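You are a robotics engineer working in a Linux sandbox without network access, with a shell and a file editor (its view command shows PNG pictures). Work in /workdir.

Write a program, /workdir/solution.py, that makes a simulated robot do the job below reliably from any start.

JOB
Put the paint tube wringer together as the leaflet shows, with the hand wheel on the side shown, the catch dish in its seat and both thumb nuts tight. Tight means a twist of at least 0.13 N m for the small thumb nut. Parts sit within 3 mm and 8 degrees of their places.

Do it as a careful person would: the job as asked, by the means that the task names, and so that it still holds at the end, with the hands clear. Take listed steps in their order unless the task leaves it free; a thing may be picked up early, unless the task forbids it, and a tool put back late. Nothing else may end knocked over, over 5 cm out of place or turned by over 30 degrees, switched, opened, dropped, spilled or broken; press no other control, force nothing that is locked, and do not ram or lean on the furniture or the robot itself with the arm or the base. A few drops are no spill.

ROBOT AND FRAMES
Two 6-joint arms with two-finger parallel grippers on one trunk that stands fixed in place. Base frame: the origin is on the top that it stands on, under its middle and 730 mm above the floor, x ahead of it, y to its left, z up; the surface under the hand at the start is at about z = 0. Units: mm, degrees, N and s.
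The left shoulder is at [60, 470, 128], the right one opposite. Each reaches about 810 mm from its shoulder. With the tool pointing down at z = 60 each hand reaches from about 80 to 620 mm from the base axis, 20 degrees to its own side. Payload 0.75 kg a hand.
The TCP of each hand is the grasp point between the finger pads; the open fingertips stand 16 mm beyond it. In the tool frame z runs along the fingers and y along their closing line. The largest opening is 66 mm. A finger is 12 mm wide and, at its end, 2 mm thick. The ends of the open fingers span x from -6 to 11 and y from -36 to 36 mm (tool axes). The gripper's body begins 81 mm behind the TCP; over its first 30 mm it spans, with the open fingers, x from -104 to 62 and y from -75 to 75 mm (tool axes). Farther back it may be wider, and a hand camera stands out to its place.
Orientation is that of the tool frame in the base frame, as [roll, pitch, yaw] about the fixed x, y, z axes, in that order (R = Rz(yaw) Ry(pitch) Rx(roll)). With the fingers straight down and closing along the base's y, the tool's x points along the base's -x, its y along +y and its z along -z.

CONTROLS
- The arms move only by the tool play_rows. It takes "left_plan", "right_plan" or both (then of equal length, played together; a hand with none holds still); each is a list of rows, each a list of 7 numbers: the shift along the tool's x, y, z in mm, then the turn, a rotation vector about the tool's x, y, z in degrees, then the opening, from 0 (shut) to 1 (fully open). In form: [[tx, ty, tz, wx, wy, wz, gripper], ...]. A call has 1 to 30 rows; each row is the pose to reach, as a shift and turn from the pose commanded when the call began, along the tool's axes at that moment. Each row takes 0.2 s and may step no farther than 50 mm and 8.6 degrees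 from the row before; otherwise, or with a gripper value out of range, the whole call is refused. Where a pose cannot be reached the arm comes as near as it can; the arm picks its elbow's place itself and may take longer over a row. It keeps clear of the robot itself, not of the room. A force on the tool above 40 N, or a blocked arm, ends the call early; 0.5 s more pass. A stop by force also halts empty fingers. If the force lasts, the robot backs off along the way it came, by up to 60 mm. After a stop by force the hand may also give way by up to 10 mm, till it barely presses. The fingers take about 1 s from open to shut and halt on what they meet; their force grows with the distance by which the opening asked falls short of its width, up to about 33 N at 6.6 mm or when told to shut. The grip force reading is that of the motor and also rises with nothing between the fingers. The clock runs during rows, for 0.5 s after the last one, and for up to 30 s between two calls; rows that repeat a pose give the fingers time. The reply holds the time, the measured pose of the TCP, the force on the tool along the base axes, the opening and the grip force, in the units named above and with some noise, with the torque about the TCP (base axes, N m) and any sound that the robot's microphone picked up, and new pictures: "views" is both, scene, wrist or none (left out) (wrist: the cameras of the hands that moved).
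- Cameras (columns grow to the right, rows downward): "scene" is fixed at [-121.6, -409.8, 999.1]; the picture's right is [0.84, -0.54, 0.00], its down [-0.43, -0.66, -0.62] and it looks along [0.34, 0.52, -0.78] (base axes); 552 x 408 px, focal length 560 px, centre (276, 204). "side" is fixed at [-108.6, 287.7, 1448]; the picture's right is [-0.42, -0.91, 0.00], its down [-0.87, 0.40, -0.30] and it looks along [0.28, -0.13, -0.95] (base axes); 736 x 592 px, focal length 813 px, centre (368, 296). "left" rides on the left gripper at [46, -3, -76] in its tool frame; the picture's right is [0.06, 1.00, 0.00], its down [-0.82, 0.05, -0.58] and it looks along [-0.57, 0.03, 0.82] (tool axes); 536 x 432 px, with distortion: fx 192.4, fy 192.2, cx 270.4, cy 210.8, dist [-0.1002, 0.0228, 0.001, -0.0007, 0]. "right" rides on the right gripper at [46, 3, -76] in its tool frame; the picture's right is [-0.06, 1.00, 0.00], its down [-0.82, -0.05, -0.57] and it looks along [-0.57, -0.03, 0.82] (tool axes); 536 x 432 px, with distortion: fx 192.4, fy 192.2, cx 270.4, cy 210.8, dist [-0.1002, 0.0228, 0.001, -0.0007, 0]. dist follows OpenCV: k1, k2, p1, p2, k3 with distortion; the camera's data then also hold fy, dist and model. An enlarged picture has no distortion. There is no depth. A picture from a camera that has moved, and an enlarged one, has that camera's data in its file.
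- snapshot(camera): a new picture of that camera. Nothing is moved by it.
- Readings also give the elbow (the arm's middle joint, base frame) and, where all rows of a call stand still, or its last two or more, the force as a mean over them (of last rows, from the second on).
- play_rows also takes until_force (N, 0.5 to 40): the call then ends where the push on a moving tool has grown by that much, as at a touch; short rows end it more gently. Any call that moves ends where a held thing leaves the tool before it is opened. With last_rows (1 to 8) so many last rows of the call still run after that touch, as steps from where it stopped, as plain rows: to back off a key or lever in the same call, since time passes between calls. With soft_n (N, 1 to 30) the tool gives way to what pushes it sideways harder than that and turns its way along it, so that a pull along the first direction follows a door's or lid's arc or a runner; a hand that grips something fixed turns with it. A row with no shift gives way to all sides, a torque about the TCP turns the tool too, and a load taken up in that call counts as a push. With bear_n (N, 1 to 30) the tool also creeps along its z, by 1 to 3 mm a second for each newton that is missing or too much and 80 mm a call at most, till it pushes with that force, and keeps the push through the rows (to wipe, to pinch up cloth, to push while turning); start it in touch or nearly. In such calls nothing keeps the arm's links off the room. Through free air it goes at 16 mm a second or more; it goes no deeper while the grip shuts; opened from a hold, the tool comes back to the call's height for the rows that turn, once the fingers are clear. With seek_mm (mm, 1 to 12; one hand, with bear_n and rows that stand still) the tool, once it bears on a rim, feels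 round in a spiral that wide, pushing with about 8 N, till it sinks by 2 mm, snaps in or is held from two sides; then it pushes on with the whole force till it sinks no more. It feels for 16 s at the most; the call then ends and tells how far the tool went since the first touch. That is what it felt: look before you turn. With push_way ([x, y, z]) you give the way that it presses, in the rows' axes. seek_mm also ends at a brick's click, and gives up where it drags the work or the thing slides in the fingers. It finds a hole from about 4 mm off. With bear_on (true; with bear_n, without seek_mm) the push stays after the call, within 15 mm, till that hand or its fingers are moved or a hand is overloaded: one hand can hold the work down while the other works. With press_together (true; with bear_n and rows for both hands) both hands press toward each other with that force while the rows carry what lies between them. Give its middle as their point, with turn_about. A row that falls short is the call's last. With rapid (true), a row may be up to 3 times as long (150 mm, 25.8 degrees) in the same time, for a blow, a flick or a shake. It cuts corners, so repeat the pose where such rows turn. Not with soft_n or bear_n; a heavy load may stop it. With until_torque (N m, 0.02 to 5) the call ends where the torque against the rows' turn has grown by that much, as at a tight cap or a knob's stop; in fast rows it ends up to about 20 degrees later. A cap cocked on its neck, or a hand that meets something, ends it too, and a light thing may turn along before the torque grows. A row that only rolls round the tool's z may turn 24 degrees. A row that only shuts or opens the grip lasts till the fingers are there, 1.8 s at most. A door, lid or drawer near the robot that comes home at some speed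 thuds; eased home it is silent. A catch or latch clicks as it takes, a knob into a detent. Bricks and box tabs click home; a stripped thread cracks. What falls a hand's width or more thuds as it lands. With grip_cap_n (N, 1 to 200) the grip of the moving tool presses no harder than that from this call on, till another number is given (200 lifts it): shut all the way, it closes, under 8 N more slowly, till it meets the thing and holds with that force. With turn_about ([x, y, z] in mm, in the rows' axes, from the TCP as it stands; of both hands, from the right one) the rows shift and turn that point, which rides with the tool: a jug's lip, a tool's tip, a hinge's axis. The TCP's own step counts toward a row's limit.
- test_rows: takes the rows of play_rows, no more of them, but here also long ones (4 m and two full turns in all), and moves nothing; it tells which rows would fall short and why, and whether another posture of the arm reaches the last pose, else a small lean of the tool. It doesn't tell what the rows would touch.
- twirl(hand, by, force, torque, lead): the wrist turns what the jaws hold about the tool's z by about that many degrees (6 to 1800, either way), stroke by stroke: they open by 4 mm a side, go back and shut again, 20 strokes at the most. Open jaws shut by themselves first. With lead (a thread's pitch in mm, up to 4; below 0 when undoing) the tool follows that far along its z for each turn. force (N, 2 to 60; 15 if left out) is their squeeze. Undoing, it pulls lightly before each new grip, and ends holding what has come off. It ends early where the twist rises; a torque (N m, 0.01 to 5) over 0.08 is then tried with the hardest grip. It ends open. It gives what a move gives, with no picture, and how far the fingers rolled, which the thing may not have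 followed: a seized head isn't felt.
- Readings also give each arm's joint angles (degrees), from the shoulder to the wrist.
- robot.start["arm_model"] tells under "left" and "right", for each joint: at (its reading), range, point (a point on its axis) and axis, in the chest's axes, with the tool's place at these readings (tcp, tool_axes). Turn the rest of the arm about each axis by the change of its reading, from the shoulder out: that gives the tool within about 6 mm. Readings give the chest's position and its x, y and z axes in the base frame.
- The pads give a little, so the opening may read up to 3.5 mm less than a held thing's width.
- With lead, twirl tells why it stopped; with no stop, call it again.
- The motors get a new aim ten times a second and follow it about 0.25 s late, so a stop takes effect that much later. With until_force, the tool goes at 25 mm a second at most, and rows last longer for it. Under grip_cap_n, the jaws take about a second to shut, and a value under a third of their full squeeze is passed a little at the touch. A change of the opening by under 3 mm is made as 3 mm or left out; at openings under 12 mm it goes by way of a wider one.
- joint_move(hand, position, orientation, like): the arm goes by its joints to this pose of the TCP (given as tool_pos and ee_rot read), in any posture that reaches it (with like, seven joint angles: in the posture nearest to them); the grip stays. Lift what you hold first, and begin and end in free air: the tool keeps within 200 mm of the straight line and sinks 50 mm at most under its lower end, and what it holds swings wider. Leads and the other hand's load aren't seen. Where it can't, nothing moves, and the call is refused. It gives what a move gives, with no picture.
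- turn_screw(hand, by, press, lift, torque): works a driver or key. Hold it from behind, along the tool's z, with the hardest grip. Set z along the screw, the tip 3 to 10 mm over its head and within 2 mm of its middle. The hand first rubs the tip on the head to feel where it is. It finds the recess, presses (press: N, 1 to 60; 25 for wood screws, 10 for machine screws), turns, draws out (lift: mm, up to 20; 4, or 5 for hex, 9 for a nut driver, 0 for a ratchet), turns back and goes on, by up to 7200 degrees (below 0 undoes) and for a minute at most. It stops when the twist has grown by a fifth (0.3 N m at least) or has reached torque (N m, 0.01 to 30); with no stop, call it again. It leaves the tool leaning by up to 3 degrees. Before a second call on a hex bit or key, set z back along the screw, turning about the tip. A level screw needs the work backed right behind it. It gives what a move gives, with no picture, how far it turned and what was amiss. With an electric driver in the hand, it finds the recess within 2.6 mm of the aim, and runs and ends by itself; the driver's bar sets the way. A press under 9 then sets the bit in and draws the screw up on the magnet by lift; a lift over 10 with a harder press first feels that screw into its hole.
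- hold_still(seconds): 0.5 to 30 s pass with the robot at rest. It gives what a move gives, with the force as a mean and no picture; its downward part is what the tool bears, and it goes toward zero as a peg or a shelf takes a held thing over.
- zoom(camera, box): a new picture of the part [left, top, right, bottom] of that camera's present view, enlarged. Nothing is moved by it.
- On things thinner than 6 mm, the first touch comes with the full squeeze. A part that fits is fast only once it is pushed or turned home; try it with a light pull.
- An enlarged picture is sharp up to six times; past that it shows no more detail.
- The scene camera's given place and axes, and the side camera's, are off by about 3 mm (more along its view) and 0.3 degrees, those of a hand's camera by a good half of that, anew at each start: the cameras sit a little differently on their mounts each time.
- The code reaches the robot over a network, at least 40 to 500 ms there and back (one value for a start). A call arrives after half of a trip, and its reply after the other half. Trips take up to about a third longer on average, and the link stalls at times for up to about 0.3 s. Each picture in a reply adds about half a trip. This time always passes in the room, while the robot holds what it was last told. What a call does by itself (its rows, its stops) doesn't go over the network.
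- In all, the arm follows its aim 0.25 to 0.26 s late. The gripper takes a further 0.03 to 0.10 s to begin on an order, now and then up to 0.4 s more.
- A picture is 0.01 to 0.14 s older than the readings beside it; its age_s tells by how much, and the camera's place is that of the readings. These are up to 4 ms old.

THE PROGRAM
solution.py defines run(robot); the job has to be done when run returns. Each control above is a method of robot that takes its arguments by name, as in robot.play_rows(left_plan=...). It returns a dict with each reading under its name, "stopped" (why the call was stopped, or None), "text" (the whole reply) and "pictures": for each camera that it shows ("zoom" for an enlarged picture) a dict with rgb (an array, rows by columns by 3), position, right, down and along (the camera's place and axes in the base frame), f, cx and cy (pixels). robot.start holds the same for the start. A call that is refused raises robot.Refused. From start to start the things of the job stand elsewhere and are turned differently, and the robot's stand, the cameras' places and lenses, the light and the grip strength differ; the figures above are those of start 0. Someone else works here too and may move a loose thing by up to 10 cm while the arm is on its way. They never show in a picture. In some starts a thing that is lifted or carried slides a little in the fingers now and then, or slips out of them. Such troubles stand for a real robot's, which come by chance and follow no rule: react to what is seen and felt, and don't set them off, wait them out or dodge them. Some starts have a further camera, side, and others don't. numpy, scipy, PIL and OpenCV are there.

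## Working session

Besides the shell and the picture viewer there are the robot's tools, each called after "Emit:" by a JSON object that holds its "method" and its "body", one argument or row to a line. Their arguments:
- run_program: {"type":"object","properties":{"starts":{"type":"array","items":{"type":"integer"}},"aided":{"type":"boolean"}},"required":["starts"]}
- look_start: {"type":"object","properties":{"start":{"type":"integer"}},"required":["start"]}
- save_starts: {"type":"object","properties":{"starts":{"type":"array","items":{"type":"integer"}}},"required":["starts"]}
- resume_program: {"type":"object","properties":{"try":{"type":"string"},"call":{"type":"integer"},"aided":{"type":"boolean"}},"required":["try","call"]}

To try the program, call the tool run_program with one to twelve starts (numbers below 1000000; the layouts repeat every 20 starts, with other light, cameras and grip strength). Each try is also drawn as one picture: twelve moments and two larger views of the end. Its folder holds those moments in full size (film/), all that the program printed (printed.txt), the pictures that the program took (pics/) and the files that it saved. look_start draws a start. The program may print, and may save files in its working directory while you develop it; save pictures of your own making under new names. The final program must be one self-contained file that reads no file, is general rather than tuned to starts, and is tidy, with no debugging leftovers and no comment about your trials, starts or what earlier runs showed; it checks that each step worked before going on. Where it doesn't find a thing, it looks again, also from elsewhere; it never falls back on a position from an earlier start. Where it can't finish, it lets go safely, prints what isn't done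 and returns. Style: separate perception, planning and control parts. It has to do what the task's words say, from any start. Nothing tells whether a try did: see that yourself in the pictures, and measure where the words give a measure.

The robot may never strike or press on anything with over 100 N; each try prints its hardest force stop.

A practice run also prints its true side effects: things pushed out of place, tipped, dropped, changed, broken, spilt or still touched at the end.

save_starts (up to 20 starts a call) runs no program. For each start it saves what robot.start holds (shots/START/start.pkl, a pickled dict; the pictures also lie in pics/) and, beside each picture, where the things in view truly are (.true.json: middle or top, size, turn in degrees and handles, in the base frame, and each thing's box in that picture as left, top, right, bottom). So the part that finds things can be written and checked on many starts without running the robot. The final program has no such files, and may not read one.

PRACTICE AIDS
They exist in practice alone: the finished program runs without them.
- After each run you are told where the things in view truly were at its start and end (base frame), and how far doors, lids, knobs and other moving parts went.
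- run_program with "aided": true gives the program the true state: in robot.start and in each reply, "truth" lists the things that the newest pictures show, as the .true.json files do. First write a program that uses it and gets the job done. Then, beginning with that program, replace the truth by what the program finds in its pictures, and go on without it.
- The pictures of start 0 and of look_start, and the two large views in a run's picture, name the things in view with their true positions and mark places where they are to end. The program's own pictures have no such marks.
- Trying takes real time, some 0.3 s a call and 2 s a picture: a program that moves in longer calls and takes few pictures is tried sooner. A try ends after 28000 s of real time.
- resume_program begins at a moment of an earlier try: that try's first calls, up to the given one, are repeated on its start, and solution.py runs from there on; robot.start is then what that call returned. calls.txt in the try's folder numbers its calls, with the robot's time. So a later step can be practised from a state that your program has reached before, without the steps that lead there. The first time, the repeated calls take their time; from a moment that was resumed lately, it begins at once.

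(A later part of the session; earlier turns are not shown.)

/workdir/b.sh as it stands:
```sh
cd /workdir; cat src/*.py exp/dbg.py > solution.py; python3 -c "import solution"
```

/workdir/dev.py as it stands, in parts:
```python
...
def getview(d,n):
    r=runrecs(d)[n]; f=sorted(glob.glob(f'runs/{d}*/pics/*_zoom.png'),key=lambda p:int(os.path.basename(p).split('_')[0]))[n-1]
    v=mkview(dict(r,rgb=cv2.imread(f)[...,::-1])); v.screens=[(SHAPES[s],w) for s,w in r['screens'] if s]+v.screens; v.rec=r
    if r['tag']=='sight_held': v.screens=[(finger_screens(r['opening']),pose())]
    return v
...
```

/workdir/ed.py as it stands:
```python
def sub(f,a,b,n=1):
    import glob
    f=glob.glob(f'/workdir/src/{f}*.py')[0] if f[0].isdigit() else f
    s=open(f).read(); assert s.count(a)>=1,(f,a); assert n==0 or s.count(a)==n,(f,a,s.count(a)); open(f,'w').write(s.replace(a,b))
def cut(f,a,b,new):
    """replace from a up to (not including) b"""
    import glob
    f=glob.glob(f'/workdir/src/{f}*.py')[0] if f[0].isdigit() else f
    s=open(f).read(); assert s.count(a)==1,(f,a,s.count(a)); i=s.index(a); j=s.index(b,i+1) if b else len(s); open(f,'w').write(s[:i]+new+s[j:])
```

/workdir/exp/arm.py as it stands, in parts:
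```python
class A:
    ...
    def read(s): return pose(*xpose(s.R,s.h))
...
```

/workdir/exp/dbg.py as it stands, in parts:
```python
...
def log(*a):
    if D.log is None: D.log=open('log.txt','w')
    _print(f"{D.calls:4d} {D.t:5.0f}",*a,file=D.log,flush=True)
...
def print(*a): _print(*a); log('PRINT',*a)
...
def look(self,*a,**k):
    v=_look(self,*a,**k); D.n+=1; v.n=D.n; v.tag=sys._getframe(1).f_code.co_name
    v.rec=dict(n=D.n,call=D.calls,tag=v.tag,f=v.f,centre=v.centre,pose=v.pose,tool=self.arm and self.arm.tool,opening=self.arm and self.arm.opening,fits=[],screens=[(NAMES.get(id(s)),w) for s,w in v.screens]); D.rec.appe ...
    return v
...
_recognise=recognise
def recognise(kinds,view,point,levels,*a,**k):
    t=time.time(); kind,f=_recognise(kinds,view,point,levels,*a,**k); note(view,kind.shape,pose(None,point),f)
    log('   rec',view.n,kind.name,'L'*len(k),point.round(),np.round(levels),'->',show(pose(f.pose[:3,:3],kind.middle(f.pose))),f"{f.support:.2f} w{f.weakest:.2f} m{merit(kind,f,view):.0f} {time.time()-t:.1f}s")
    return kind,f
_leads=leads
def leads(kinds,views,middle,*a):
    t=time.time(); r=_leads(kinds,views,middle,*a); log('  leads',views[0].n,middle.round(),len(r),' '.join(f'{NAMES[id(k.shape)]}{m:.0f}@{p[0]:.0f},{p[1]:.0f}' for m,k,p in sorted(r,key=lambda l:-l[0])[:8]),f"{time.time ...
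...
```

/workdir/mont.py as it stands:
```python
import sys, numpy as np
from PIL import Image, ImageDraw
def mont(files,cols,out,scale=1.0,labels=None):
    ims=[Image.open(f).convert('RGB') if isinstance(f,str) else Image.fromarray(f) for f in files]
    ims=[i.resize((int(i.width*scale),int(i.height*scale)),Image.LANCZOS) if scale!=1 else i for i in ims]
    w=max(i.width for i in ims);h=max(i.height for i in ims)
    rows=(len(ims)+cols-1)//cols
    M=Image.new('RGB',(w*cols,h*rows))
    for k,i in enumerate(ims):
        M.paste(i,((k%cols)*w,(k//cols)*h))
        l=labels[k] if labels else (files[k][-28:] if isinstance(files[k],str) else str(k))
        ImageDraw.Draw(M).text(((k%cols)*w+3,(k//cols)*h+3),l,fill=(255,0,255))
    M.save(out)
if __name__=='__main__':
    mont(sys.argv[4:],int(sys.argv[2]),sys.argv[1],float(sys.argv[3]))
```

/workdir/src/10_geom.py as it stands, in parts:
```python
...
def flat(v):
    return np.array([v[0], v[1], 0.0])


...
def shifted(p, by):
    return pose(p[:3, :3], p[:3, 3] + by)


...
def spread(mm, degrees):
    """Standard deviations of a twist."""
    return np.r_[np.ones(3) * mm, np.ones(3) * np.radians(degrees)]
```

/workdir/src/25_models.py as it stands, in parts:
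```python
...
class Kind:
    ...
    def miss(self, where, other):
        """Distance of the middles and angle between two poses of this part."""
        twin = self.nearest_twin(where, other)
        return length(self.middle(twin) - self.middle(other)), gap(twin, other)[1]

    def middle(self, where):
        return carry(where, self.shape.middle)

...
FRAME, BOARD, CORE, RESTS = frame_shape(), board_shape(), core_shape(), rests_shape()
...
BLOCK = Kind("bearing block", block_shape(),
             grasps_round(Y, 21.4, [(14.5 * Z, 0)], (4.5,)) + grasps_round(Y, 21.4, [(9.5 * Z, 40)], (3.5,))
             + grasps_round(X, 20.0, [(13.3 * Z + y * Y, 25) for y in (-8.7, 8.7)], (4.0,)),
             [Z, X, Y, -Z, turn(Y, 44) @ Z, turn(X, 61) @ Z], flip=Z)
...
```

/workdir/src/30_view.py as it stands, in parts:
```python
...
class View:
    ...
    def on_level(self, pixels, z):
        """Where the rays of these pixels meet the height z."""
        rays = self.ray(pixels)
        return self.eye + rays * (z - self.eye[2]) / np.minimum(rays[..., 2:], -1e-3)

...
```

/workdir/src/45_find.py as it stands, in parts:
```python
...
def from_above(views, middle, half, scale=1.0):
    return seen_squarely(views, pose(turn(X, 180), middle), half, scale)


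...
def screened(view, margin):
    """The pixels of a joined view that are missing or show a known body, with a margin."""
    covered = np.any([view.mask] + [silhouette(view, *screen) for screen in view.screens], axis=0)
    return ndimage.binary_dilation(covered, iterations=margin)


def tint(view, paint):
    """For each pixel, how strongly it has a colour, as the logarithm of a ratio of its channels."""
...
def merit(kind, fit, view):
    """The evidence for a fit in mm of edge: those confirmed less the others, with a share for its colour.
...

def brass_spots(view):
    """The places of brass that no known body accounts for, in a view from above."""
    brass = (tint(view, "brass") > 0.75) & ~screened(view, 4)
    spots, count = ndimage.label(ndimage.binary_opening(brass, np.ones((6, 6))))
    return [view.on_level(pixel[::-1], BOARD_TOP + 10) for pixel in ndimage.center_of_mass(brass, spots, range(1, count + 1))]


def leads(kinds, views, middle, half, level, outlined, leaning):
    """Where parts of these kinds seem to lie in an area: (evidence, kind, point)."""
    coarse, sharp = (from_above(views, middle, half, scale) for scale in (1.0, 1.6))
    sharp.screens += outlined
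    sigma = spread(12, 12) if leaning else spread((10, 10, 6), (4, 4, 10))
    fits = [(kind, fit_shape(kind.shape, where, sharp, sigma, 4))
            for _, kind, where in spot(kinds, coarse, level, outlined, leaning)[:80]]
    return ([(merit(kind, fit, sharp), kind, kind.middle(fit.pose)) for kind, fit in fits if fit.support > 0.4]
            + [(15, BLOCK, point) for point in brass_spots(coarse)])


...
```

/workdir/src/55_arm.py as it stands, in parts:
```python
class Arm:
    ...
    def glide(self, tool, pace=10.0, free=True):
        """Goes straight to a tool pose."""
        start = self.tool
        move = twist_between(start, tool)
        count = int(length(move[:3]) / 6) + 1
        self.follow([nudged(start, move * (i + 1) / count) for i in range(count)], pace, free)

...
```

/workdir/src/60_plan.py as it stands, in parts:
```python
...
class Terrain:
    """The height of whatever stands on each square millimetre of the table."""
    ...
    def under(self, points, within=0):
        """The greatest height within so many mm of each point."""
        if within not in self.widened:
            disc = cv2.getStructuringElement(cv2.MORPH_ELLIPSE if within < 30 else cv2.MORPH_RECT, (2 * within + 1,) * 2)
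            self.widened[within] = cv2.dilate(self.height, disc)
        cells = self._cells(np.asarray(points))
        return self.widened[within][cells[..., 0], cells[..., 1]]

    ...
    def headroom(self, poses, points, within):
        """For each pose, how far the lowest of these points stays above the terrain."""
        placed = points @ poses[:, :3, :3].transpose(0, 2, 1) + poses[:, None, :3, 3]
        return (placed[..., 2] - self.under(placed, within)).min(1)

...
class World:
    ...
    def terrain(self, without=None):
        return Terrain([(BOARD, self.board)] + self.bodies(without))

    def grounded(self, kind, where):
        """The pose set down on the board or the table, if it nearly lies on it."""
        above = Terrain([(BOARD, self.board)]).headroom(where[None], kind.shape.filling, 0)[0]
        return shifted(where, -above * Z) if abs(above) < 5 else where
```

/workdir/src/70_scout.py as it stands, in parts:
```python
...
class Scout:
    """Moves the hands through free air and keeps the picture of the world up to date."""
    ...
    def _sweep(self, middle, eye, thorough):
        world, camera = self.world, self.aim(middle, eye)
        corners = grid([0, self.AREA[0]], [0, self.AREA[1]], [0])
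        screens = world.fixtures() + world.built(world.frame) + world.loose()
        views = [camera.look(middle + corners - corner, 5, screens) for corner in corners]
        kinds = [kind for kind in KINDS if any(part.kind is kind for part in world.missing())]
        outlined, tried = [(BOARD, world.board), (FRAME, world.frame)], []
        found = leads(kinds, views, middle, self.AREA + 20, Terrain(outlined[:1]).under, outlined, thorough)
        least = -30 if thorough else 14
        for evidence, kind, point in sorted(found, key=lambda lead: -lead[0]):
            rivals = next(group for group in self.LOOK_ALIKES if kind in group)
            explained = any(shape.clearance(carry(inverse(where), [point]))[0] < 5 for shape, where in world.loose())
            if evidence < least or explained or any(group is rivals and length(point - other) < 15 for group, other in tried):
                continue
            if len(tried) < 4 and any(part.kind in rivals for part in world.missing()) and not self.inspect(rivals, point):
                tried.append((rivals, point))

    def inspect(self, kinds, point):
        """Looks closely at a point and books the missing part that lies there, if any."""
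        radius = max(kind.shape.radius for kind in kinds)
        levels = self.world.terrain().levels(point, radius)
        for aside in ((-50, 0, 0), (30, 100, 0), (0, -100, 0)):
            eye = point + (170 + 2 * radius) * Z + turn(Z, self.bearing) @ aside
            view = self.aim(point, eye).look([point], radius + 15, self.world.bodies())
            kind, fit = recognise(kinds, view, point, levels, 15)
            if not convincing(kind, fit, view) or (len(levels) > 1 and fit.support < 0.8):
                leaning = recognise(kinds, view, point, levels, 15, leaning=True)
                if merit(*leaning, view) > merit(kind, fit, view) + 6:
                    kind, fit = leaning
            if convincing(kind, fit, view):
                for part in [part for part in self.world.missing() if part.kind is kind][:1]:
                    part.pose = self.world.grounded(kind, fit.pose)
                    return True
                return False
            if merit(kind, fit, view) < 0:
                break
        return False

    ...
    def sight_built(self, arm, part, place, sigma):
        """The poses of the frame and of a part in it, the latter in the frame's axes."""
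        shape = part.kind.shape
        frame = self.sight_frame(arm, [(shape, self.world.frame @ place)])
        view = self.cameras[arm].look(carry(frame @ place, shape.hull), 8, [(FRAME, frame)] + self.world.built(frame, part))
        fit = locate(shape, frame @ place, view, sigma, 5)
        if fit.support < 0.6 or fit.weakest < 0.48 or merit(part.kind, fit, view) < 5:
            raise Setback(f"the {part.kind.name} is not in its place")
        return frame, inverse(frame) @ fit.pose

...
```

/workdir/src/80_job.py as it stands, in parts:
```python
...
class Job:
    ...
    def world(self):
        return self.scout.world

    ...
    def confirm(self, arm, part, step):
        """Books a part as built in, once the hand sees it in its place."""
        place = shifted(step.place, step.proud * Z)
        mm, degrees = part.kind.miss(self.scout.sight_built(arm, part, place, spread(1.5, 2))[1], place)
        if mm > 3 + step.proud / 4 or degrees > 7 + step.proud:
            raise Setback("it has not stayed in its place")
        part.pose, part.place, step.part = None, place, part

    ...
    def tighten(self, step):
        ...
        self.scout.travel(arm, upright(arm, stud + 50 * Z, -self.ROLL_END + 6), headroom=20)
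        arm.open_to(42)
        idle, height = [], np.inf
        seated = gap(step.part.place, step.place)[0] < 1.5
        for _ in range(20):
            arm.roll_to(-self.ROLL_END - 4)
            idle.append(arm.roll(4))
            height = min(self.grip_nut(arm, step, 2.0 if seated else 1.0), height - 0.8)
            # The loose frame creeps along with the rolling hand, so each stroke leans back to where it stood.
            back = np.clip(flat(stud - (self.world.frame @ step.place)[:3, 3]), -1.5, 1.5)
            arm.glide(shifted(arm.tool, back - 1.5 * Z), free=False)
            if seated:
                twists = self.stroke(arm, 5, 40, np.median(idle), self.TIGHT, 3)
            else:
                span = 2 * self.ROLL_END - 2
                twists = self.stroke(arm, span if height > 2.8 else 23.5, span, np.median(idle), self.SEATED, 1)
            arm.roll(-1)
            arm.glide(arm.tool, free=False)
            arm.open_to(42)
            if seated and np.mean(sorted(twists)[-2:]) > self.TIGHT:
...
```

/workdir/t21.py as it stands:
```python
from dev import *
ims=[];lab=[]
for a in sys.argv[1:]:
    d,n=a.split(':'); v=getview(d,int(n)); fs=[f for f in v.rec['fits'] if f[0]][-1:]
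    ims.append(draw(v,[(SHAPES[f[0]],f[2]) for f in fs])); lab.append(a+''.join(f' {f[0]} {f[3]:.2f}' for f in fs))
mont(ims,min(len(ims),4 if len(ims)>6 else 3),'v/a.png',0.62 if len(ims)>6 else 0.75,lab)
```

Emit:
{"method": "run_program", "body": {
  "starts": [107,90,91,93,94,96,97,84],
  "aided": true
}}

```text
start 107: the program ran to its end; ended at 1087 s after 655 calls; force stops 0; side effects: none; picture: runs/027_start107/film.png
truly, at the start (base frame, mm): hand wheel roller middle [254.0, 131.0, 25.0], turned -44.0 degrees; plain roller middle [385.0, 160.0, 30.0], turned -90.0 degrees; bearing block middle [232.0, 37.0, 22.0], turned 3.0 degrees; bearing block middle [454.0, 285.0, 22.0], turned -66.0 degrees; bridge bar middle [385.0, -240.0, 26.0], turned -90.0 degrees; catch dish middle [211.0, -411.0, 21.0], turned 8.0 degrees; small thumb nut middle [273.0, -415.0, 19.0], turned -8.0 degrees; small thumb nut middle [211.0, -87.0, 19.0], turned -105.0 degrees; wringer frame middle [334.0, -45.0, 56.0], turned -90.0 degrees; tube wringer board middle [340.0, -45.0, 15.0], turned -90.0 degrees; tube wringer leaflet middle [611.0, -112.0, 133.0], turned -90.0 degrees
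truly, at the end (base frame, mm): hand wheel roller middle [356.0, -61.0, 36.0], turned -92.0 degrees; plain roller middle [358.0, -51.0, 56.0], turned -92.0 degrees; bearing block middle [356.0, -96.0, 69.0], turned -92.0 degrees; bearing block middle [358.0, -7.0, 69.0], turned -92.0 degrees; bridge bar middle [357.0, -51.0, 84.0], turned -91.0 degrees; catch dish middle [300.0, -48.0, 28.0], turned 161.0 degrees; small thumb nut middle [340.0, -95.0, 95.0], turned 10.0 degrees; small thumb nut middle [375.0, -6.0, 95.0], turned -136.0 degrees; wringer frame middle [331.0, -50.0, 56.0], turned -92.0 degrees
The wringer is together and both nuts are tight.

start 90: the program ran to its end; ended at 1736 s after 854 calls; force stops 0; side effects: none; picture: runs/027_start90/film.png
truly, at the start (base frame, mm): hand wheel roller middle [223.0, 146.0, 22.0], turned -175.0 degrees; plain roller middle [384.0, 160.0, 30.0], turned -90.0 degrees; bearing block middle [329.0, 203.0, 22.0], turned -159.0 degrees; bearing block middle [214.0, 61.0, 22.0], turned -138.0 degrees; bridge bar middle [385.0, -240.0, 26.0], turned -90.0 degrees; catch dish middle [336.0, -388.0, 21.0], turned 92.0 degrees; small thumb nut middle [213.0, -128.0, 19.0], turned -58.0 degrees; small thumb nut middle [206.0, -358.0, 19.0], turned -28.0 degrees; wringer frame middle [334.0, -45.0, 56.0], turned -90.0 degrees; tube wringer board middle [340.0, -45.0, 15.0], turned -90.0 degrees; tube wringer leaflet middle [610.0, -111.0, 133.0], turned -88.0 degrees
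truly, at the end (base frame, mm): hand wheel roller middle [361.0, -57.0, 36.0], turned -92.0 degrees; plain roller middle [361.0, -47.0, 56.0], turned -92.0 degrees; bearing block middle [363.0, -2.0, 69.0], turned 88.0 degrees; bearing block middle [360.0, -93.0, 69.0], turned 88.0 degrees; bridge bar middle [362.0, -47.0, 84.0], turned -92.0 degrees; catch dish middle [303.0, -46.0, 28.0], turned 73.0 degrees; small thumb nut middle [378.0, -3.0, 95.0], turned 152.0 degrees; small thumb nut middle [343.0, -92.0, 95.0], turned -58.0 degrees; wringer frame middle [335.0, -47.0, 56.0], turned -92.0 degrees
hand wheel roller: no grasp reaches the hand wheel roller
hand wheel roller: no grasp reaches the hand wheel roller
hand wheel roller: no grasp reaches the hand wheel roller
thumb nut: the thumb nut is not in its place
thumb nut: it is nowhere to be seen
thumb nut: it is nowhere to be seen
The wringer is together and both nuts are tight.

start 91: the program ran to its end; ended at 1096 s after 640 calls; force stops 0; side effects: none; picture: runs/027_start91/film.png
truly, at the start (base frame, mm): hand wheel roller middle [453.0, 334.0, 25.0], turned -83.0 degrees; plain roller middle [384.0, 160.0, 30.0], turned -90.0 degrees; bearing block middle [345.0, 348.0, 22.0], turned -16.0 degrees; bearing block middle [344.0, 238.0, 22.0], turned -159.0 degrees; bridge bar middle [385.0, -240.0, 26.0], turned -90.0 degrees; catch dish middle [238.0, -406.0, 21.0], turned -24.0 degrees; small thumb nut middle [318.0, -320.0, 19.0], turned -124.0 degrees; small thumb nut middle [236.0, -188.0, 19.0], turned 179.0 degrees; wringer frame middle [334.0, -45.0, 56.0], turned -90.0 degrees; tube wringer board middle [340.0, -45.0, 15.0], turned -90.0 degrees; tube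 wringer leaflet middle [605.0, -42.0, 133.0], turned -91.0 degrees
truly, at the end (base frame, mm): hand wheel roller middle [359.0, -57.0, 36.0], turned -91.0 degrees; plain roller middle [359.0, -48.0, 56.0], turned -91.0 degrees; bearing block middle [359.0, -3.0, 69.0], turned 89.0 degrees; bearing block middle [357.0, -93.0, 69.0], turned -91.0 degrees; bridge bar middle [359.0, -47.0, 84.0], turned -91.0 degrees; catch dish middle [302.0, -47.0, 28.0], turned -44.0 degrees; small thumb nut middle [342.0, -92.0, 95.0], turned -125.0 degrees; small thumb nut middle [375.0, -3.0, 95.0], turned 112.0 degrees
The wringer is together and both nuts are tight.

start 93: the program ran to its end; ended at 2732 s after 1492 calls; force stops 0; side effects: none; picture: runs/027_start93/film.png
truly, at the start (base frame, mm): hand wheel roller middle [180.0, 352.0, 18.0], turned 2.0 degrees; plain roller middle [384.0, 310.0, 30.0], turned -90.0 degrees; bearing block middle [233.0, 279.0, 22.0], turned -98.0 degrees; bearing block middle [452.0, 388.0, 22.0], turned 116.0 degrees; bridge bar middle [385.0, -90.0, 26.0], turned -90.0 degrees; catch dish middle [216.0, 142.0, 21.0], turned 66.0 degrees; small thumb nut middle [262.0, -145.0, 19.0], turned 12.0 degrees; small thumb nut middle [263.0, -269.0, 19.0], turned 145.0 degrees; wringer frame middle [334.0, 105.0, 56.0], turned -90.0 degrees; tube wringer board middle [340.0, 105.0, 15.0], turned -90.0 degrees; tube wringer leaflet middle [611.0, 84.0, 133.0], turned -89.0 degrees
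truly, at the end (base frame, mm): hand wheel roller middle [360.0, 97.0, 36.0], turned -91.0 degrees; plain roller middle [360.0, 107.0, 56.0], turned -91.0 degrees; bearing block middle [359.0, 62.0, 69.0], turned -91.0 degrees; bearing block middle [361.0, 152.0, 69.0], turned 89.0 degrees; bridge bar middle [360.0, 108.0, 84.0], turned -91.0 degrees; catch dish middle [217.0, 143.0, 21.0], turned 66.0 degrees; small thumb nut middle [262.0, -146.0, 19.0], turned 15.0 degrees; small thumb nut middle [343.0, 62.0, 95.0], turned 114.0 degrees; wringer frame middle [334.0, 108.0, 56.0], turned -91.0 degrees; tube wringer board middle [341.0, 106.0, 15.0], turned -90.0 degrees
thumb nut: the thumb nut is not where it was
thumb nut: the thumb nut is not in its place
thumb nut: it does not go in
thumb nut: it does not go in
thumb nut: it does not go in
thumb nut: it does not go in
thumb nut: it does not go in
thumb nut: it does not go in
thumb nut: it does not go in
Giving up: the thumb nut could not be fitted
Not done: thumb nut, thumb nut, catch dish

start 94: the program ran to its end; ended at 974 s after 635 calls; force stops 0; side effects: none; picture: runs/027_start94/film.png
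truly, at the start (base frame, mm): hand wheel roller middle [427.0, 412.0, 25.0], turned -66.0 degrees; plain roller middle [385.0, 260.0, 30.0], turned -90.0 degrees; bearing block middle [243.0, 179.0, 22.0], turned 53.0 degrees; bearing block middle [316.0, 467.0, 22.0], turned 154.0 degrees; bridge bar middle [385.0, -140.0, 26.0], turned -90.0 degrees; catch dish middle [306.0, -245.0, 21.0], turned 119.0 degrees; small thumb nut middle [399.0, -353.0, 19.0], turned 103.0 degrees; small thumb nut middle [209.0, -176.0, 19.0], turned -142.0 degrees; wringer frame middle [334.0, 55.0, 56.0], turned -90.0 degrees; tube wringer board middle [340.0, 55.0, 15.0], turned -90.0 degrees; tube wringer leaflet middle [609.0, 76.0, 133.0], turned -92.0 degrees
truly, at the end (base frame, mm): hand wheel roller middle [358.0, 47.0, 36.0], turned -90.0 degrees; plain roller middle [358.0, 56.0, 56.0], turned -90.0 degrees; bearing block middle [358.0, 11.0, 69.0], turned 89.0 degrees; bearing block middle [358.0, 101.0, 69.0], turned 90.0 degrees; bridge bar middle [359.0, 57.0, 84.0], turned -90.0 degrees; catch dish middle [302.0, 57.0, 28.0], turned 109.0 degrees; small thumb nut middle [342.0, 11.0, 95.0], turned 118.0 degrees; small thumb nut middle [375.0, 101.0, 95.0], turned -138.0 degrees; wringer frame middle [332.0, 56.0, 56.0], turned -91.0 degrees; tube wringer board middle [340.0, 55.0, 15.0], turned -90.0 degrees
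The wringer is together and both nuts are tight.

start 96: the program ran to its end; ended at 989 s after 660 calls; force stops 0; side effects: none; picture: runs/027_start96/film.png
truly, at the start (base frame, mm): hand wheel roller middle [124.0, 270.0, 13.0], turned -130.0 degrees; plain roller middle [385.0, 210.0, 30.0], turned -90.0 degrees; bearing block middle [263.0, 110.0, 22.0], turned -28.0 degrees; bearing block middle [213.0, 67.0, 22.0], turned -131.0 degrees; bridge bar middle [385.0, -190.0, 26.0], turned -90.0 degrees; catch dish middle [365.0, -377.0, 21.0], turned -97.0 degrees; small thumb nut middle [229.0, -275.0, 19.0], turned 51.0 degrees; small thumb nut middle [241.0, -347.0, 19.0], turned -53.0 degrees; wringer frame middle [334.0, 5.0, 56.0], turned -90.0 degrees; tube wringer board middle [340.0, 5.0, 15.0], turned -90.0 degrees; tube wringer leaflet middle [603.0, 40.0, 133.0], turned -93.0 degrees
truly, at the end (base frame, mm): hand wheel roller middle [360.0, -2.0, 36.0], turned -90.0 degrees; plain roller middle [361.0, 6.0, 56.0], turned -90.0 degrees; bearing block middle [361.0, 51.0, 69.0], turned 90.0 degrees; bearing block middle [361.0, -39.0, 69.0], turned -90.0 degrees; bridge bar middle [361.0, 7.0, 84.0], turned -90.0 degrees; catch dish middle [304.0, 7.0, 29.0], turned -117.0 degrees; small thumb nut middle [377.0, 51.0, 95.0], turned -138.0 degrees; small thumb nut middle [344.0, -39.0, 95.0], turned -69.0 degrees
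The wringer is together and both nuts are tight.

start 97: the program ran to its end; ended at 927 s after 632 calls; force stops 0; side effects: none; picture: runs/027_start97/film.png
truly, at the start (base frame, mm): hand wheel roller middle [151.0, 119.0, 16.0], turned 144.0 degrees; plain roller middle [385.0, 360.0, 30.0], turned -90.0 degrees; bearing block middle [307.0, 337.0, 22.0], turned 149.0 degrees; bearing block middle [463.0, 489.0, 22.0], turned 116.0 degrees; bridge bar middle [385.0, -40.0, 26.0], turned -90.0 degrees; catch dish middle [233.0, -160.0, 21.0], turned 103.0 degrees; small thumb nut middle [462.0, -119.0, 19.0], turned 12.0 degrees; small thumb nut middle [219.0, -4.0, 19.0], turned -70.0 degrees; wringer frame middle [334.0, 155.0, 56.0], turned -90.0 degrees; tube wringer board middle [340.0, 155.0, 15.0], turned -90.0 degrees; tube wringer leaflet middle [612.0, 182.0, 133.0], turned -90.0 degrees
truly, at the end (base frame, mm): hand wheel roller middle [360.0, 146.0, 36.0], turned -90.0 degrees; plain roller middle [360.0, 155.0, 56.0], turned -90.0 degrees; bearing block middle [360.0, 109.0, 69.0], turned 90.0 degrees; bearing block middle [361.0, 200.0, 69.0], turned 90.0 degrees; bridge bar middle [360.0, 154.0, 84.0], turned -90.0 degrees; catch dish middle [304.0, 154.0, 28.0], turned 173.0 degrees; small thumb nut middle [344.0, 110.0, 95.0], turned -110.0 degrees; small thumb nut middle [376.0, 200.0, 95.0], turned -60.0 degrees; wringer frame middle [334.0, 155.0, 56.0], turned -90.0 degrees; tube wringer board middle [340.0, 155.0, 15.0], turned -90.0 degrees; tube wringer leaflet middle [612.0, 182.0, 133.0], turned -90.0 degrees
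The wringer is together and both nuts are tight.

start 84: the program ran to its end; ended at 1072 s after 650 calls; force stops 0; side effects: none; picture: runs/027_start84/film.png
truly, at the start (base frame, mm): hand wheel roller middle [391.0, 362.0, 24.0], turned -99.0 degrees; plain roller middle [385.0, 160.0, 30.0], turned -90.0 degrees; bearing block middle [289.0, 406.0, 11.0], turned 77.0 degrees; bearing block middle [466.0, 259.0, 22.0], turned -168.0 degrees; bridge bar middle [385.0, -240.0, 26.0], turned -90.0 degrees; catch dish middle [203.0, -339.0, 21.0], turned 58.0 degrees; small thumb nut middle [307.0, -434.0, 19.0], turned 60.0 degrees; small thumb nut middle [247.0, -178.0, 19.0], turned -131.0 degrees; wringer frame middle [334.0, -45.0, 56.0], turned -90.0 degrees; tube wringer board middle [340.0, -45.0, 15.0], turned -90.0 degrees; tube wringer leaflet middle [604.0, -65.0, 133.0], turned -92.0 degrees
truly, at the end (base frame, mm): hand wheel roller middle [358.0, -58.0, 36.0], turned -91.0 degrees; plain roller middle [359.0, -49.0, 56.0], turned -91.0 degrees; bearing block middle [358.0, -4.0, 69.0], turned 89.0 degrees; bearing block middle [357.0, -94.0, 69.0], turned -91.0 degrees; bridge bar middle [358.0, -49.0, 84.0], turned -91.0 degrees; catch dish middle [302.0, -48.0, 28.0], turned 17.0 degrees; small thumb nut middle [341.0, -94.0, 95.0], turned 74.0 degrees; small thumb nut middle [375.0, -5.0, 95.0], turned -153.0 degrees
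The wringer is together and both nuts are tight.
```

```bash
cd /workdir; python3 summ.py 027 | cut -c1-190 | grep -v PRINT | head -40; grep -E "sight_built nut" runs/027_start93/log.txt | head -12| cut -c1-120; echo; grep -E "sight_built nut|PRINT|rec.*wheel" runs/027_start90/log.txt | cut -c1-150 | head -20
```

```text
# 027_start107 655  1087 real 1321 frame [331.0, -50.0] -2 err wh1.2 pl1.1 be0.9 be1.3 br0.2 ca1.0 th0.7 th0.7
# 027_start84 650  1072 real 1267 
# 027_start90 854  1736 real 1884 frame [335.0, -47.0] -2 err wh0.4 pl0.9 be1.2 be0.9 br1.4 ca1.0 th0.7 th0.5
# 027_start91 640  1096 real 1256 
# 027_start93 1492  2732 real 3350 frame [334.0, 108.0] -1 err wh1.6 pl0.6 be0.8 be0.8 br0.5 ca92.8 th236.6 th0.8
# 027_start94 635   974 real 1209 frame [332.0, 56.0] -1 err wh0.5 pl0.5 be1.1 be1.0 br1.8 ca1.2 th0.9 th0.8
# 027_start96 660   989 real 1250 
# 027_start97 632   927 real 1144 frame [334.0, 155.0] 0 err wh0.1 pl0.1 be1.1 be1.2 br1.0 ca1.5 th0.1 th0.1
 254   451      . 81 sight_built nut [0.5 2.2 0.3] [-1.   0.9 -0. ] 0.18 w0.14 n133 m-62
 304   528      . 96 sight_built nut [ 0.6 -0.2 -1.5] [0.7 0.4 0. ] 0.81 w0.77 n84 m42
 312   545      . 98 sight_built nut [ 0.2  0.1 -2.5] [-0.3  0.3 -0. ] 0.76 w0.73 n131 m55
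 328   566      . 100 sight_built nut [-0.3 -0.2 -1.1] [ 0.2 -0.7  0. ] 0.74 w0.70 n131 m51
 341   583      . 102 sight_built nut [-0.3 -0.1 -1.1] [ 0.2 -0.7  0. ] 0.72 w0.68 n131 m47
 369   613      . 104 sight_built nut [-0.4 -0.1 -0.7] [ 0.2 -1.   0. ] 0.73 w0.70 n132 m51
 395   640      . 106 sight_built nut [-0.4 -0.1 -0.9] [ 0.2 -1.   0. ] 0.75 w0.73 n131 m54
 421   666      . 108 sight_built nut [-0.4 -0.2 -1.1] [ 0.4 -1.   0. ] 0.75 w0.74 n131 m55
 446   692      . 110 sight_built nut [-0.6 -0.4 -2.6] [ 1.2 -1.3 -0. ] 0.57 w0.50 n129 m20
 455   707      . 113 sight_built nut [-0.4 -0.6 -7.9] [-0.5  1.1 -0. ] 0.74 w0.68 n134 m50
 774  1320      . 223 sight_built nut [-0.7  0.5 -6.9] [-0.5 -2.5  0. ] 0.76 w0.71 n133 m55
 905  1526      . 274 sight_built nut [-0.1 -0.3 -7.3] [ 0.1 -2.9  0. ] 0.78 w0.73 n134 m57

  47   144    rec 24 hand wheel roller  [232. 144.  17.] [12.] -> [225.3 144.3  14.4] [  3.  -0. -85.] 0.67 w0.62 m107 2.3s
  67   204 PRINT hand wheel roller: no grasp reaches the hand wheel roller
  73   220 PRINT hand wheel roller: no grasp reaches the hand wheel roller
  79   234 PRINT hand wheel roller: no grasp reaches the hand wheel roller
  95   282    rec 44 hand wheel roller  [231. 144.  16.] [ 0. 12.] -> [223.1 144.3  21.7] [  0.   0. -85.] 0.77 w0.74 m173 0.9s
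  95   282    rec 44 hand wheel roller L [231. 144.  16.] [ 0. 12.] -> [223.2 144.3  21.8] [ -1.  77. -86.] 0.77 w0.67 m155 5.7s
 297   704      . 96 sight_built nut [-0.6 -0.8 -2.2] [ 0.9 -2.7  0. ] 0.78 w0.75 n131 m59
 303   717      . 98 sight_built nut [-0.2 -0.2 -0.7] [ 0.6 -0.3  0. ] 0.65 w0.61 n131 m36
 320   746      . 100 sight_built nut [-0.1 -0.2 -1.4] [ 0.5 -0.1 -0. ] 0.67 w0.62 n131 m38
 332   766      . 102 sight_built nut [-0.1 -0.3 -0.9] [ 0.4 -0.1 -0. ] 0.68 w0.62 n131 m39
 343   784      . 104 sight_built nut [-0.1 -0.3 -1. ] [ 0.5 -0.1 -0. ] 0.68 w0.63 n131 m39
 356   806      . 106 sight_built nut [-0.1 -0.3 -0.9] [ 0.4 -0.1 -0. ] 0.68 w0.63 n131 m39
 380   838      . 108 sight_built nut [-0.1 -0.3 -0.9] [ 0.3  0.  -0. ] 0.66 w0.63 n131 m38
 406   873      . 110 sight_built nut [-0.2 -0.3 -0.9] [ 0.6 -0.4 -0. ] 0.66 w0.63 n131 m38
 425   898      . 112 sight_built nut [-0.2 -0.3 -0.5] [ 0.6 -0.4 -0. ] 0.65 w0.62 n131 m35
 470   976      . 119 sight_built nut [-0.7 -0.5 -2.2] [-0.2  0.1  0. ] 0.79 w0.74 n132 m60
 476   988      . 121 sight_built nut [-0.1 -0.3  0.8] [ 0.5 -0.  -0. ] 0.72 w0.66 n131 m46
 488  1010      . 123 sight_built nut [0.1 0.1 3.8] [-0.3  0.2  0. ] 0.24 w0.17 n130 m-30
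 488  1010 PRINT thumb nut: the thumb nut is not in its place
 498  1032      . 126 sight_built nut [-5.6  0.7 -1. ] [-0.2 -1.9  0. ] 0.28 w0.24 n132 m-18
```

```bash
cd /workdir && python3 t21.py 027_start93:108 027_start93:110 027_start93:113 027_start90:121 027_start90:123 027_start90:122 027_start90:126 027_start90:24; sed -n '/ 476 /,/ 600 /p' runs/027_start90/log.txt | grep -E "sight_frame|stroke|leads|rec |PRINT|==" | cut -c1-210 | head -42
```

```text
 190   501      . 72 sight_frame None [0.3 0.6 0.2] [ 0.2 -0.1  0. ] 0.85 w0.83 n354
 190   501      . 72 sight_frame None [0.3 0.6 0.2] [ 0.2 -0.1  0. ] 0.84 w0.82 n354
 190   501      . 72 sight_frame None [0. 0. 0.] [ 0. -0.  0.] 0.85 w0.83 n355
 201   522      . 74 sight_frame None [-0.1  0.9  0.4] [ 0.3 -0.   0.1] 0.84 w0.83 n324
 201   522      . 74 sight_frame None [-0.1  0.9  0.4] [ 0.3 -0.   0.1] 0.84 w0.83 n324
 201   522      . 74 sight_frame None [ 0.   0.1 -0. ] [0.1 0.  0. ] 0.85 w0.83 n327
 202   522 == bearing block left final=True cost 18 open 29 [331.4 196.3  37.7] [-179.   -7.  111.] -> [354.8  -3.3  85.8] [180.  -7.  -0.] (0s/0.2)
 220   560      . 79 sight_frame None [0.5 0.2 0.4] [ 0.1 -0.2  0. ] 0.79 w0.77 n215
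 220   560      . 79 sight_frame None [0.6 0.3 0.5] [ 0.2 -0.2  0. ] 0.80 w0.78 n215
 220   560      . 79 sight_frame None [0.1 0.1 0.1] [ 0.1 -0.1 -0. ] 0.79 w0.78 n215
 239   594      . 81 sight_frame None [ 0.8 -0.1  0.6] [ 0.2 -0.3  0. ] 0.83 w0.80 n295
 239   594      . 81 sight_frame None [ 0.8 -0.1  0.6] [ 0.2 -0.3  0. ] 0.83 w0.80 n295
 239   594      . 81 sight_frame None [0. 0. 0.] [ 0. -0. -0.] 0.83 w0.80 n295
 240   594 == bridge bar right final=True cost 3 open 64 [ 383.  -240.7   36.4] [179.   0. -90.] -> [358.6 -45.8  94. ] [-180.    0.  -90.] (0s/0.2)
 256   630      . 86 sight_frame None [-0.4  0.9 -0.6] [ 0.  -0.   0.5] 0.89 w0.87 n75
 256   630      . 86 sight_frame None [-0.3  0.7 -0.4] [ 0.1 -0.   0.4] 0.87 w0.83 n75
 256   630      . 86 sight_frame None [-0.1  0.  -0.2] [ 0. -0.  0.] 0.90 w0.87 n75
 270   656      . 88 sight_frame None [-0.   0.8  0.6] [ 0.3 -0.1  0.1] 0.79 w0.76 n144
 270   656      . 88 sight_frame None [-0.1  0.8  0.6] [ 0.3 -0.   0.1] 0.78 w0.75 n144
 270   656      . 88 sight_frame None [-0.   0.1 -0.2] [ 0.1 -0.   0.1] 0.79 w0.77 n144
 271   656 == thumb nut right final=True cost 0 open 42 [ 202.9 -359.    31.1] [-179.   -0. -140.] -> [342.8 -92.9 114.5] [-180.    0. -130.] (0s/0.5)
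 282   681      . 93 sight_frame None [-0.1  0.5  0.5] [-0.3  0.1  0.3] 0.82 w0.78 n330
 282   681      . 93 sight_frame None [-0.1  0.5  0.5] [-0.3  0.1  0.3] 0.82 w0.78 n330
 282   681      . 93 sight_frame None [-0.1 -0.1 -0. ] [-0.1  0.1 -0. ] 0.81 w0.78 n330
 296   704      . 95 sight_frame None [0.1 0.2 0.6] [-0.2  0.1  0.1] 0.82 w0.73 n457
 296   704      . 95 sight_frame None [0.1 0.2 0.6] [-0.2  0.1  0.1] 0.82 w0.73 n457
 296   704      . 95 sight_frame None [-0.  -0.1  0. ] [-0.1  0.  -0. ] 0.82 w0.74 n458
 302   717      . 97 sight_frame None [0.5 0.5 0.9] [-0.3  0.1  0.1] 0.88 w0.84 n258
 302   717      . 97 sight_frame None [0.5 0.5 0.9] [-0.3  0.1  0.1] 0.88 w0.84 n258
 302   717      . 97 sight_frame None [-0.  -0.1  0. ] [-0.1  0.  -0. ] 0.89 w0.86 n259
 313   737    stroke 330.0 idle 0.13 [-1] open 24.8 drift [ 0.6 -0.5 -0.9] [([344.0, -90.0, 100.0], 9.0)] [([334.0, -45.0, 56.0], -90.0)] (4s/8.5)
 319   746      . 99 sight_frame None [0.3 0.6 0.7] [-0.3  0.1  0.2] 0.92 w0.89 n216
 319   746      . 99 sight_frame None [0.3 0.6 0.7] [-0.3  0.1  0.2] 0.92 w0.89 n216
 319   746      . 99 sight_frame None [-0.  -0.1  0. ] [-0.1  0.  -0. ] 0.92 w0.90 n216
 325   757    stroke 330.0 idle 0.11 [1] open 24.8 drift [-0.1  0.4 -1. ] [([344.0, -90.0, 99.0], 40.0)] [([334.0, -45.0, 56.0], -90.0)] (4s/8.9)
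 331   766      . 101 sight_frame None [0.3 0.8 0.6] [-0.2  0.1  0.1] 0.92 w0.87 n212
 331   766      . 101 sight_frame None [0.3 0.8 0.6] [-0.2  0.1  0.1] 0.92 w0.87 n212
 331   766      . 101 sight_frame None [-0.  -0.1  0. ] [-0.1  0.  -0. ] 0.92 w0.89 n213
 336   775    stroke 330.0 idle 0.09 [2] open 24.8 drift [-0.1 -0.1 -1.1] [([344.0, -90.0, 98.0], 71.0)] [([334.0, -45.0, 56.0], -90.0)] (4s/7.3)
 342   784      . 103 sight_frame None [0.1 0.7 0.6] [-0.2  0.2  0.1] 0.92 w0.88 n215
 342   784      . 103 sight_frame None [0.1 0.6 0.6] [-0.3  0.2  0.1] 0.92 w0.88 n215
 342   784      . 103 sight_frame None [-0.  -0.1  0. ] [-0.1  0.  -0. ] 0.92 w0.89 n215
```

View /workdir/v/a.png

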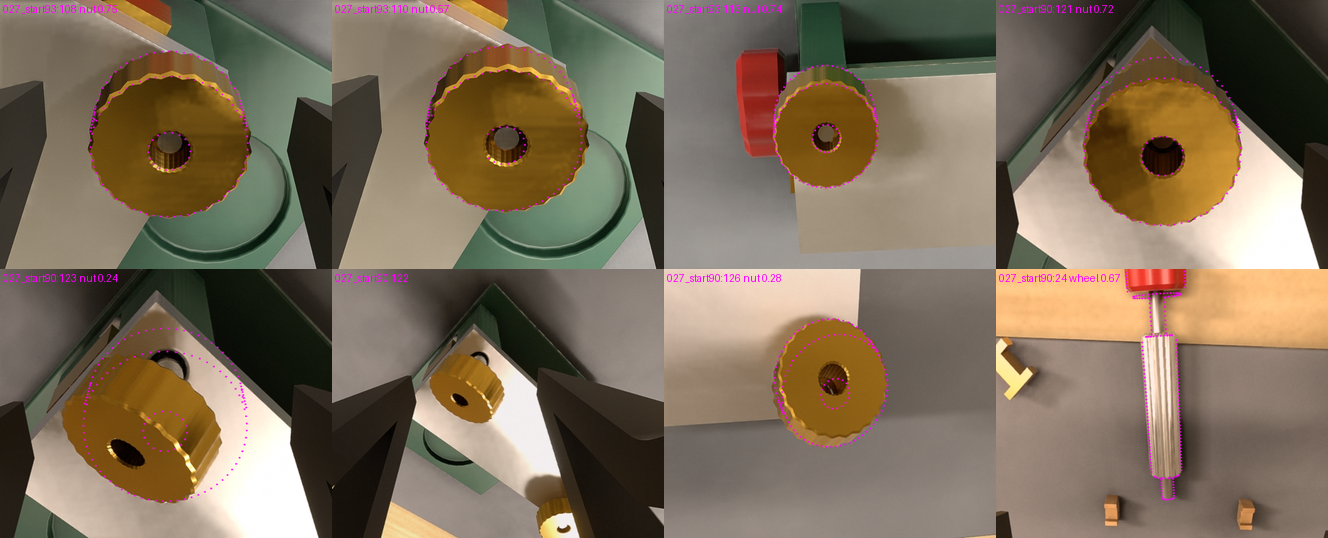

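```bash
cd /workdir && awk '$1>=455 && $1<=680' runs/027_start90/log.txt | grep -E "stroke|leads|rec |PRINT|==|lower|push|settle|shut|held nut|loose" | cut -c1-190 | head -64
```

```text
 463   966     settle [-0.3  0.4 -0.3] [ 0.1 -0.  -0. ] elbow 45 (10s/9.9)
 464   969     push [0.1 0.3 0.6] [-0.3  0.2  0. ]
 464   969    lower True [0.1 0.3 5.1] [-0.3  0.2  0. ] (18s/17.3)
 477   993     settle [-0.5  0.3  0.2] [ 0.1 -0.2  0.1] elbow 23 (0s/0.0)
 478   994     shut 24.8 (2s/2.4)
 481  1001    stroke 330.0 idle 0.12 [-1] open 24.8 drift [-1.4 -0.6  8.8] [([374.0, 0.0, 110.0], -43.0), ([344.0, -90.0, 95.0], -56.0)] [([334.0, -45.0, 56.0], -90.0)] (4s/7.7)
 488  1010 PRINT thumb nut: the thumb nut is not in its place
 503  1037   leads 127 [375.  -3.  12.] 2 block15@378,41 nut-1@376,32 3.0s
 506  1051    rec 131 thumb nut  [378.  41.  22.] [12.] -> [372.4  20.9  19. ] [ 0.  0. -0.] 0.05 w0.01 m-84 2.3s
 506  1051    rec 131 thumb nut L [378.  41.  22.] [12.] -> [368.2  21.   21.1] [ 31.  -0. 126.] 0.11 w0.00 m-79 7.0s
 511  1063   leads 132 [339. 172.  12.] 3 nut-13@398,-52 nut-23@299,207 nut-25@299,121 2.7s
 517  1076   leads 136 [ 338. -268.   12.] 3 nut-23@375,-272 nut-50@405,-27 nut-52@405,-53 2.9s
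 522  1084   leads 140 [ 150. -220.   12.] 1 nut-86@-5,-394 3.0s
 528  1097   leads 144 [150. 220.  12.] 1 nut-19@221,236 2.9s
 534  1109   leads 148 [ 480. -400.   12.] 4 nut-23@381,-380 nut-30@556,-388 nut-39@540,-401 nut-39@504,-386 2.8s
 540  1122   leads 152 [480. 400.  12.] 6 nut-29@338,379 nut-30@450,389 nut-34@390,210 nut-45@339,393 nut-49@389,379 nut-53@381,392 2.6s
 540  1122 PRINT thumb nut: it is nowhere to be seen
 555  1150   leads 159 [375.  -3.  12.] 6 block15@374,45 nut-8@372,36 nut-20@392,-17 nut-36@407,-19 nut-51@407,-61 nut-52@406,-77 3.0s
 557  1159    rec 163 bearing block  [374.  45.  22.] [12.] -> [367.   19.8  21.9] [-127.  -90.  -98.] 0.10 w0.02 m-67 2.0s
 557  1159    rec 163 thumb nut L [374.  45.  22.] [12.] -> [373.7  29.4  21.7] [ 17.   2. -62.] 0.16 w0.05 m-58 6.0s
 559  1170    rec 164 thumb nut  [392. -17.  24.] [12. 24.] -> [387.6  -3.   19. ] [0. 0. 0.] 0.41 w0.06 m-18 3.3s
 559  1170    rec 164 thumb nut L [392. -17.  24.] [12. 24.] -> [389.1  -9.6  39.7] [104.  -0. -91.] 0.96 w0.17 m-13 10.9s
 564  1187   leads 165 [339. 172.  12.] 3 nut-20@365,227 nut-34@385,350 nut-50@407,432 2.1s
 569  1196   leads 169 [ 338. -268.   12.] 0  2.3s
 574  1204   leads 173 [ 150. -220.   12.] 4 nut-50@215,-125 nut-52@240,-61 nut-53@9,-363 nut-80@8,-385 2.3s
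 580  1217   leads 177 [150. 220.  12.] 0  2.3s
 586  1229   leads 181 [ 480. -400.   12.] 1 nut-54@471,-151 2.4s
 592  1241   leads 185 [480. 400.  12.] 8 nut-14@296,209 nut-44@488,296 nut-45@487,342 nut-49@487,314 nut-49@488,240 nut-50@488,141 nut-51@488,219 nut-57@488,188 2.3s
 592  1241 PRINT thumb nut: it is nowhere to be seen
 608  1275   leads 192 [339. 172.  12.] 4 nut-13@398,-53 nut-20@392,-83 nut-20@299,208 nut-30@298,120 2.3s
 614  1287   leads 196 [ 338. -268.   12.] 6 dish134@334,-391 nut-23@391,-36 nut-38@322,-404 nut-40@319,-384 nut-51@405,-22 nut-52@405,-63 2.4s
 616  1295    rec 200 catch dish  [ 334. -391.   22.] [12.] -> [ 333.3 -390.9   22.8] [ 0. -0.  0.] 0.92 w0.88 m126 0.1s
 622  1303   leads 201 [150. 220.  12.] 0  2.3s
 628  1315   leads 205 [ 150. -220.   12.] 1 nut-78@-2,-392 2.5s
 634  1328   leads 209 [480. 400.  12.] 2 nut-27@470,379 nut-51@358,379 2.5s
 640  1340   leads 213 [ 480. -400.   12.] 0  2.3s
 646  1352   leads 217 [375.  -3.  12.] 7 nut-12@382,-27 nut-16@382,-58 nut-33@392,-41 nut-45@405,-50 nut-51@428,-138 nut-51@434,-160 nut-51@406,-17 2.5s
 648  1360    rec 221 thumb nut  [382. -27.  25.] [24. 88.] -> [369.6  -2.2 105.2] [178.   2.  -0.] 0.45 w0.42 m7 4.0s
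 648  1360    rec 221 thumb nut L [382. -27.  25.] [24. 88.] -> [370.8  -3.  100.3] [ 35.  -2. -94.] 0.69 w0.68 m48 12.2s
 648  1360 == thumb nut right final=True cost 20 open 42 [365.7  -2.7 111.1] [-176.  -20.  -14.] -> [373.7  -5.2 114.3] [-180.   15. -120.] (0s/0.7)
 652  1390      . 222 sight_loose nut [ 0.   0.8 -0.2] [-0.   0.1 -0.6] 0.71 w0.69 n134 m49
 652  1390    rec 222 thumb nut  [371.  -3. 100.] [90.] -> [371.2  -3.  103.1] [4. 0. 1.] 0.41 w0.36 m2 0.5s
 654  1396     settle [ 0.2  0.2 -0.4] [ 0.1  0.  -0.2] elbow 46 (0s/0.0)
 656  1400     settle [-0.5 -0.2  1. ] [ 0.1 -0.  -0.1] elbow 48 (2s/1.0)
 657  1402     shut 24.8 (2s/2.1)
 659  1405      . 223 sight_held nut [ 0.5 -0.1  0.4] [ 0.3 -1.3 -0.1] 0.73 w0.68 n101 m42
 659  1405      . 223 sight_held nut [ 0.5 -0.1  0.4] [ 0.3 -1.3 -0.1] 0.73 w0.68 n101 m42
 661  1411      . 224 sight_held nut [ 0.7  0.  -0.9] [ 0.1  2.8 -0. ] 0.77 w0.75 n102 m47
 661  1411      . 224 sight_held nut [ 0.8  0.  -1.1] [ 0.3  3.1 -0.1] 0.77 w0.75 n103 m48
 673  1429     settle [-0.5 -0.3  0.2] [-0.   0.2 -0.2] elbow 54 (13s/13.3)
 674  1432     push [0.2 0.9 1.3] [-0.2  0.1 -0.1]
 674  1432    lower True [0.2 0.9 5.8] [-0.2  0.1 -0.1] (22s/20.9)
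```

```bash
cd /workdir && cat runs/0{19,21,24,25,27}*/log.txt | grep sight_built | sed -E 's/\[[^]]*\]//g' | awk '{print $6,$7,$8,$9,$10}' | awk '$2>0.36 && $2<0.64' | sort | tr '\n' ';'
python3 - <<'EOF'
from ed import sub,cut
sub('80','''            # The loose frame creeps along with the rolling hand, so each stroke leans back to where it stood.
            back = np.clip(flat(stud - (self.world.frame @ step.place)[:3, 3]), -1.5, 1.5)
            arm.glide(shifted(arm.tool, back - 1.5 * Z), free=False)
''','')
cut('80',"        place = shifted(step.place, step.proud * Z)\n        mm, degrees","        if mm > 3 +",
'''        sigma = spread((1.5, 1.5, 1.5 + step.proud / 2), 2)
        _, seen = self.scout.sight_built(arm, part, shifted(step.place, 0.8 * step.proud * Z), sigma)
        place = shifted(step.place, np.clip(seen[2, 3] - step.place[2, 3], 0, step.proud) * Z)
        mm, degrees = part.kind.miss(seen, place)
''')
sub('70','''        if fit.support < 0.6 or fit.weakest < 0.48 or merit(part.kind, fit, view) < 5:''','''        if fit.support < 0.48 or fit.weakest < 0.4 or merit(part.kind, fit, view) < 5:''')
sub('70',"look([point], radius + 15,","look([point], 1.2 * radius + 13,")
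cut('60','''        """The pose set down on the board or the table, if it nearly lies on it."""''',None,
'''        """The pose set down on the board or the table, if it nearly lies on it or is sunk into it."""
        above, over_core = (Terrain([(shape, self.board)]).headroom(where[None], kind.shape.filling, 0)[0]
                            for shape in (BOARD, CORE))
        return shifted(where, -above * Z) if abs(above) < 5 or over_core < -1 else where
''')
cut('45','def brass_spots(view):','def leads(','''def brass_spots(view, terrain):
    """The places of brass that no known body accounts for, in a view from above."""
    view.screens = [(shape, where) for shape, where in view.screens if "steel" not in shape.paints]
    brass = (tint(view, "brass") > 0.75) & ~screened(view, 4)
    spots, count = ndimage.label(ndimage.binary_opening(brass, np.ones((6, 6))))
    for row, column in ndimage.center_of_mass(brass, spots, range(1, count + 1)):
        ray = np.array([view.on_level((column, row), z) for z in range(110, 7, -2)])
        yield ray[np.argmax(ray[:, 2] <= terrain.under(ray) + 10)]


''')
cut('45','''    return ([(merit(kind, fit, sharp), kind''','''

def recognise''','''    return [(merit(kind, fit, sharp), kind, kind.middle(fit.pose)) for kind, fit in fits if fit.support > 0.4]
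''')
sub('70','''        least = -30 if thorough else 14
''','''        found += [(15, BLOCK, point) for point in brass_spots(from_above(views, middle, self.AREA + 20), world.terrain())]
        least = -30 if thorough else 14
''')
EOF
sh b.sh
cat > t31.py <<'EOF'
from dev import *
import re
for d in ['027_start90','027_start93','024_start99']:
    L=open(f'runs/{d}/log.txt').read()
    for m in list(re.finditer(r'leads (\d+) \[ *(\S+) +(\S+) ',L))[:9]:
        n=int(m[1]); vs=[getview(d,n+i) for i in range(4)]; mid=np.array([float(m[2]),float(m[3]),12])
        T=Terrain([s for s in vs[0].screens[:-1]])
        print(d,n,[p.round() for p in brass_spots(from_above(vs,mid,Scout.AREA+20),T)])
EOF
python3 t31.py | sed 's/array//g' | grep -v '\[\]' | cut -c1-200
```

```text
block 0.37 w0.35 n153 m-39;block 0.38 w0.33 n142 m-39;block 0.38 w0.34 n170 m-40;block 0.41 w0.40 n165 m-30;dish 0.46 w0.39 n140 m-77;dish 0.48 w0.40 n140 m-73;dish 0.56 w0.46 n149 m-28;dish 0.56 w0.49 n148 m-29;dish 0.58 w0.51 n147 m-20;dish 0.60 w0.51 n150 m-17;nut 0.57 w0.50 n129 m20;nut 0.62 w0.59 n131 m32;027_start90 127 [([374.,   3.,  98.])]
027_start90 132 [([374.,  -9.,  98.])]
027_start93 18 [([460., 402.,  10.])]
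027_start93 114 [([351.,  78.,  98.])]
027_start93 145 [([348.,  74.,  98.])]
024_start99 18 [([481., 384.,  10.])]
024_start99 26 [([ 191., -182.,   10.]), ([ 342., -353.,   10.])]
024_start99 71 [([497., 371.,  10.])]
024_start99 84 [([409., 144.,  10.])]
```

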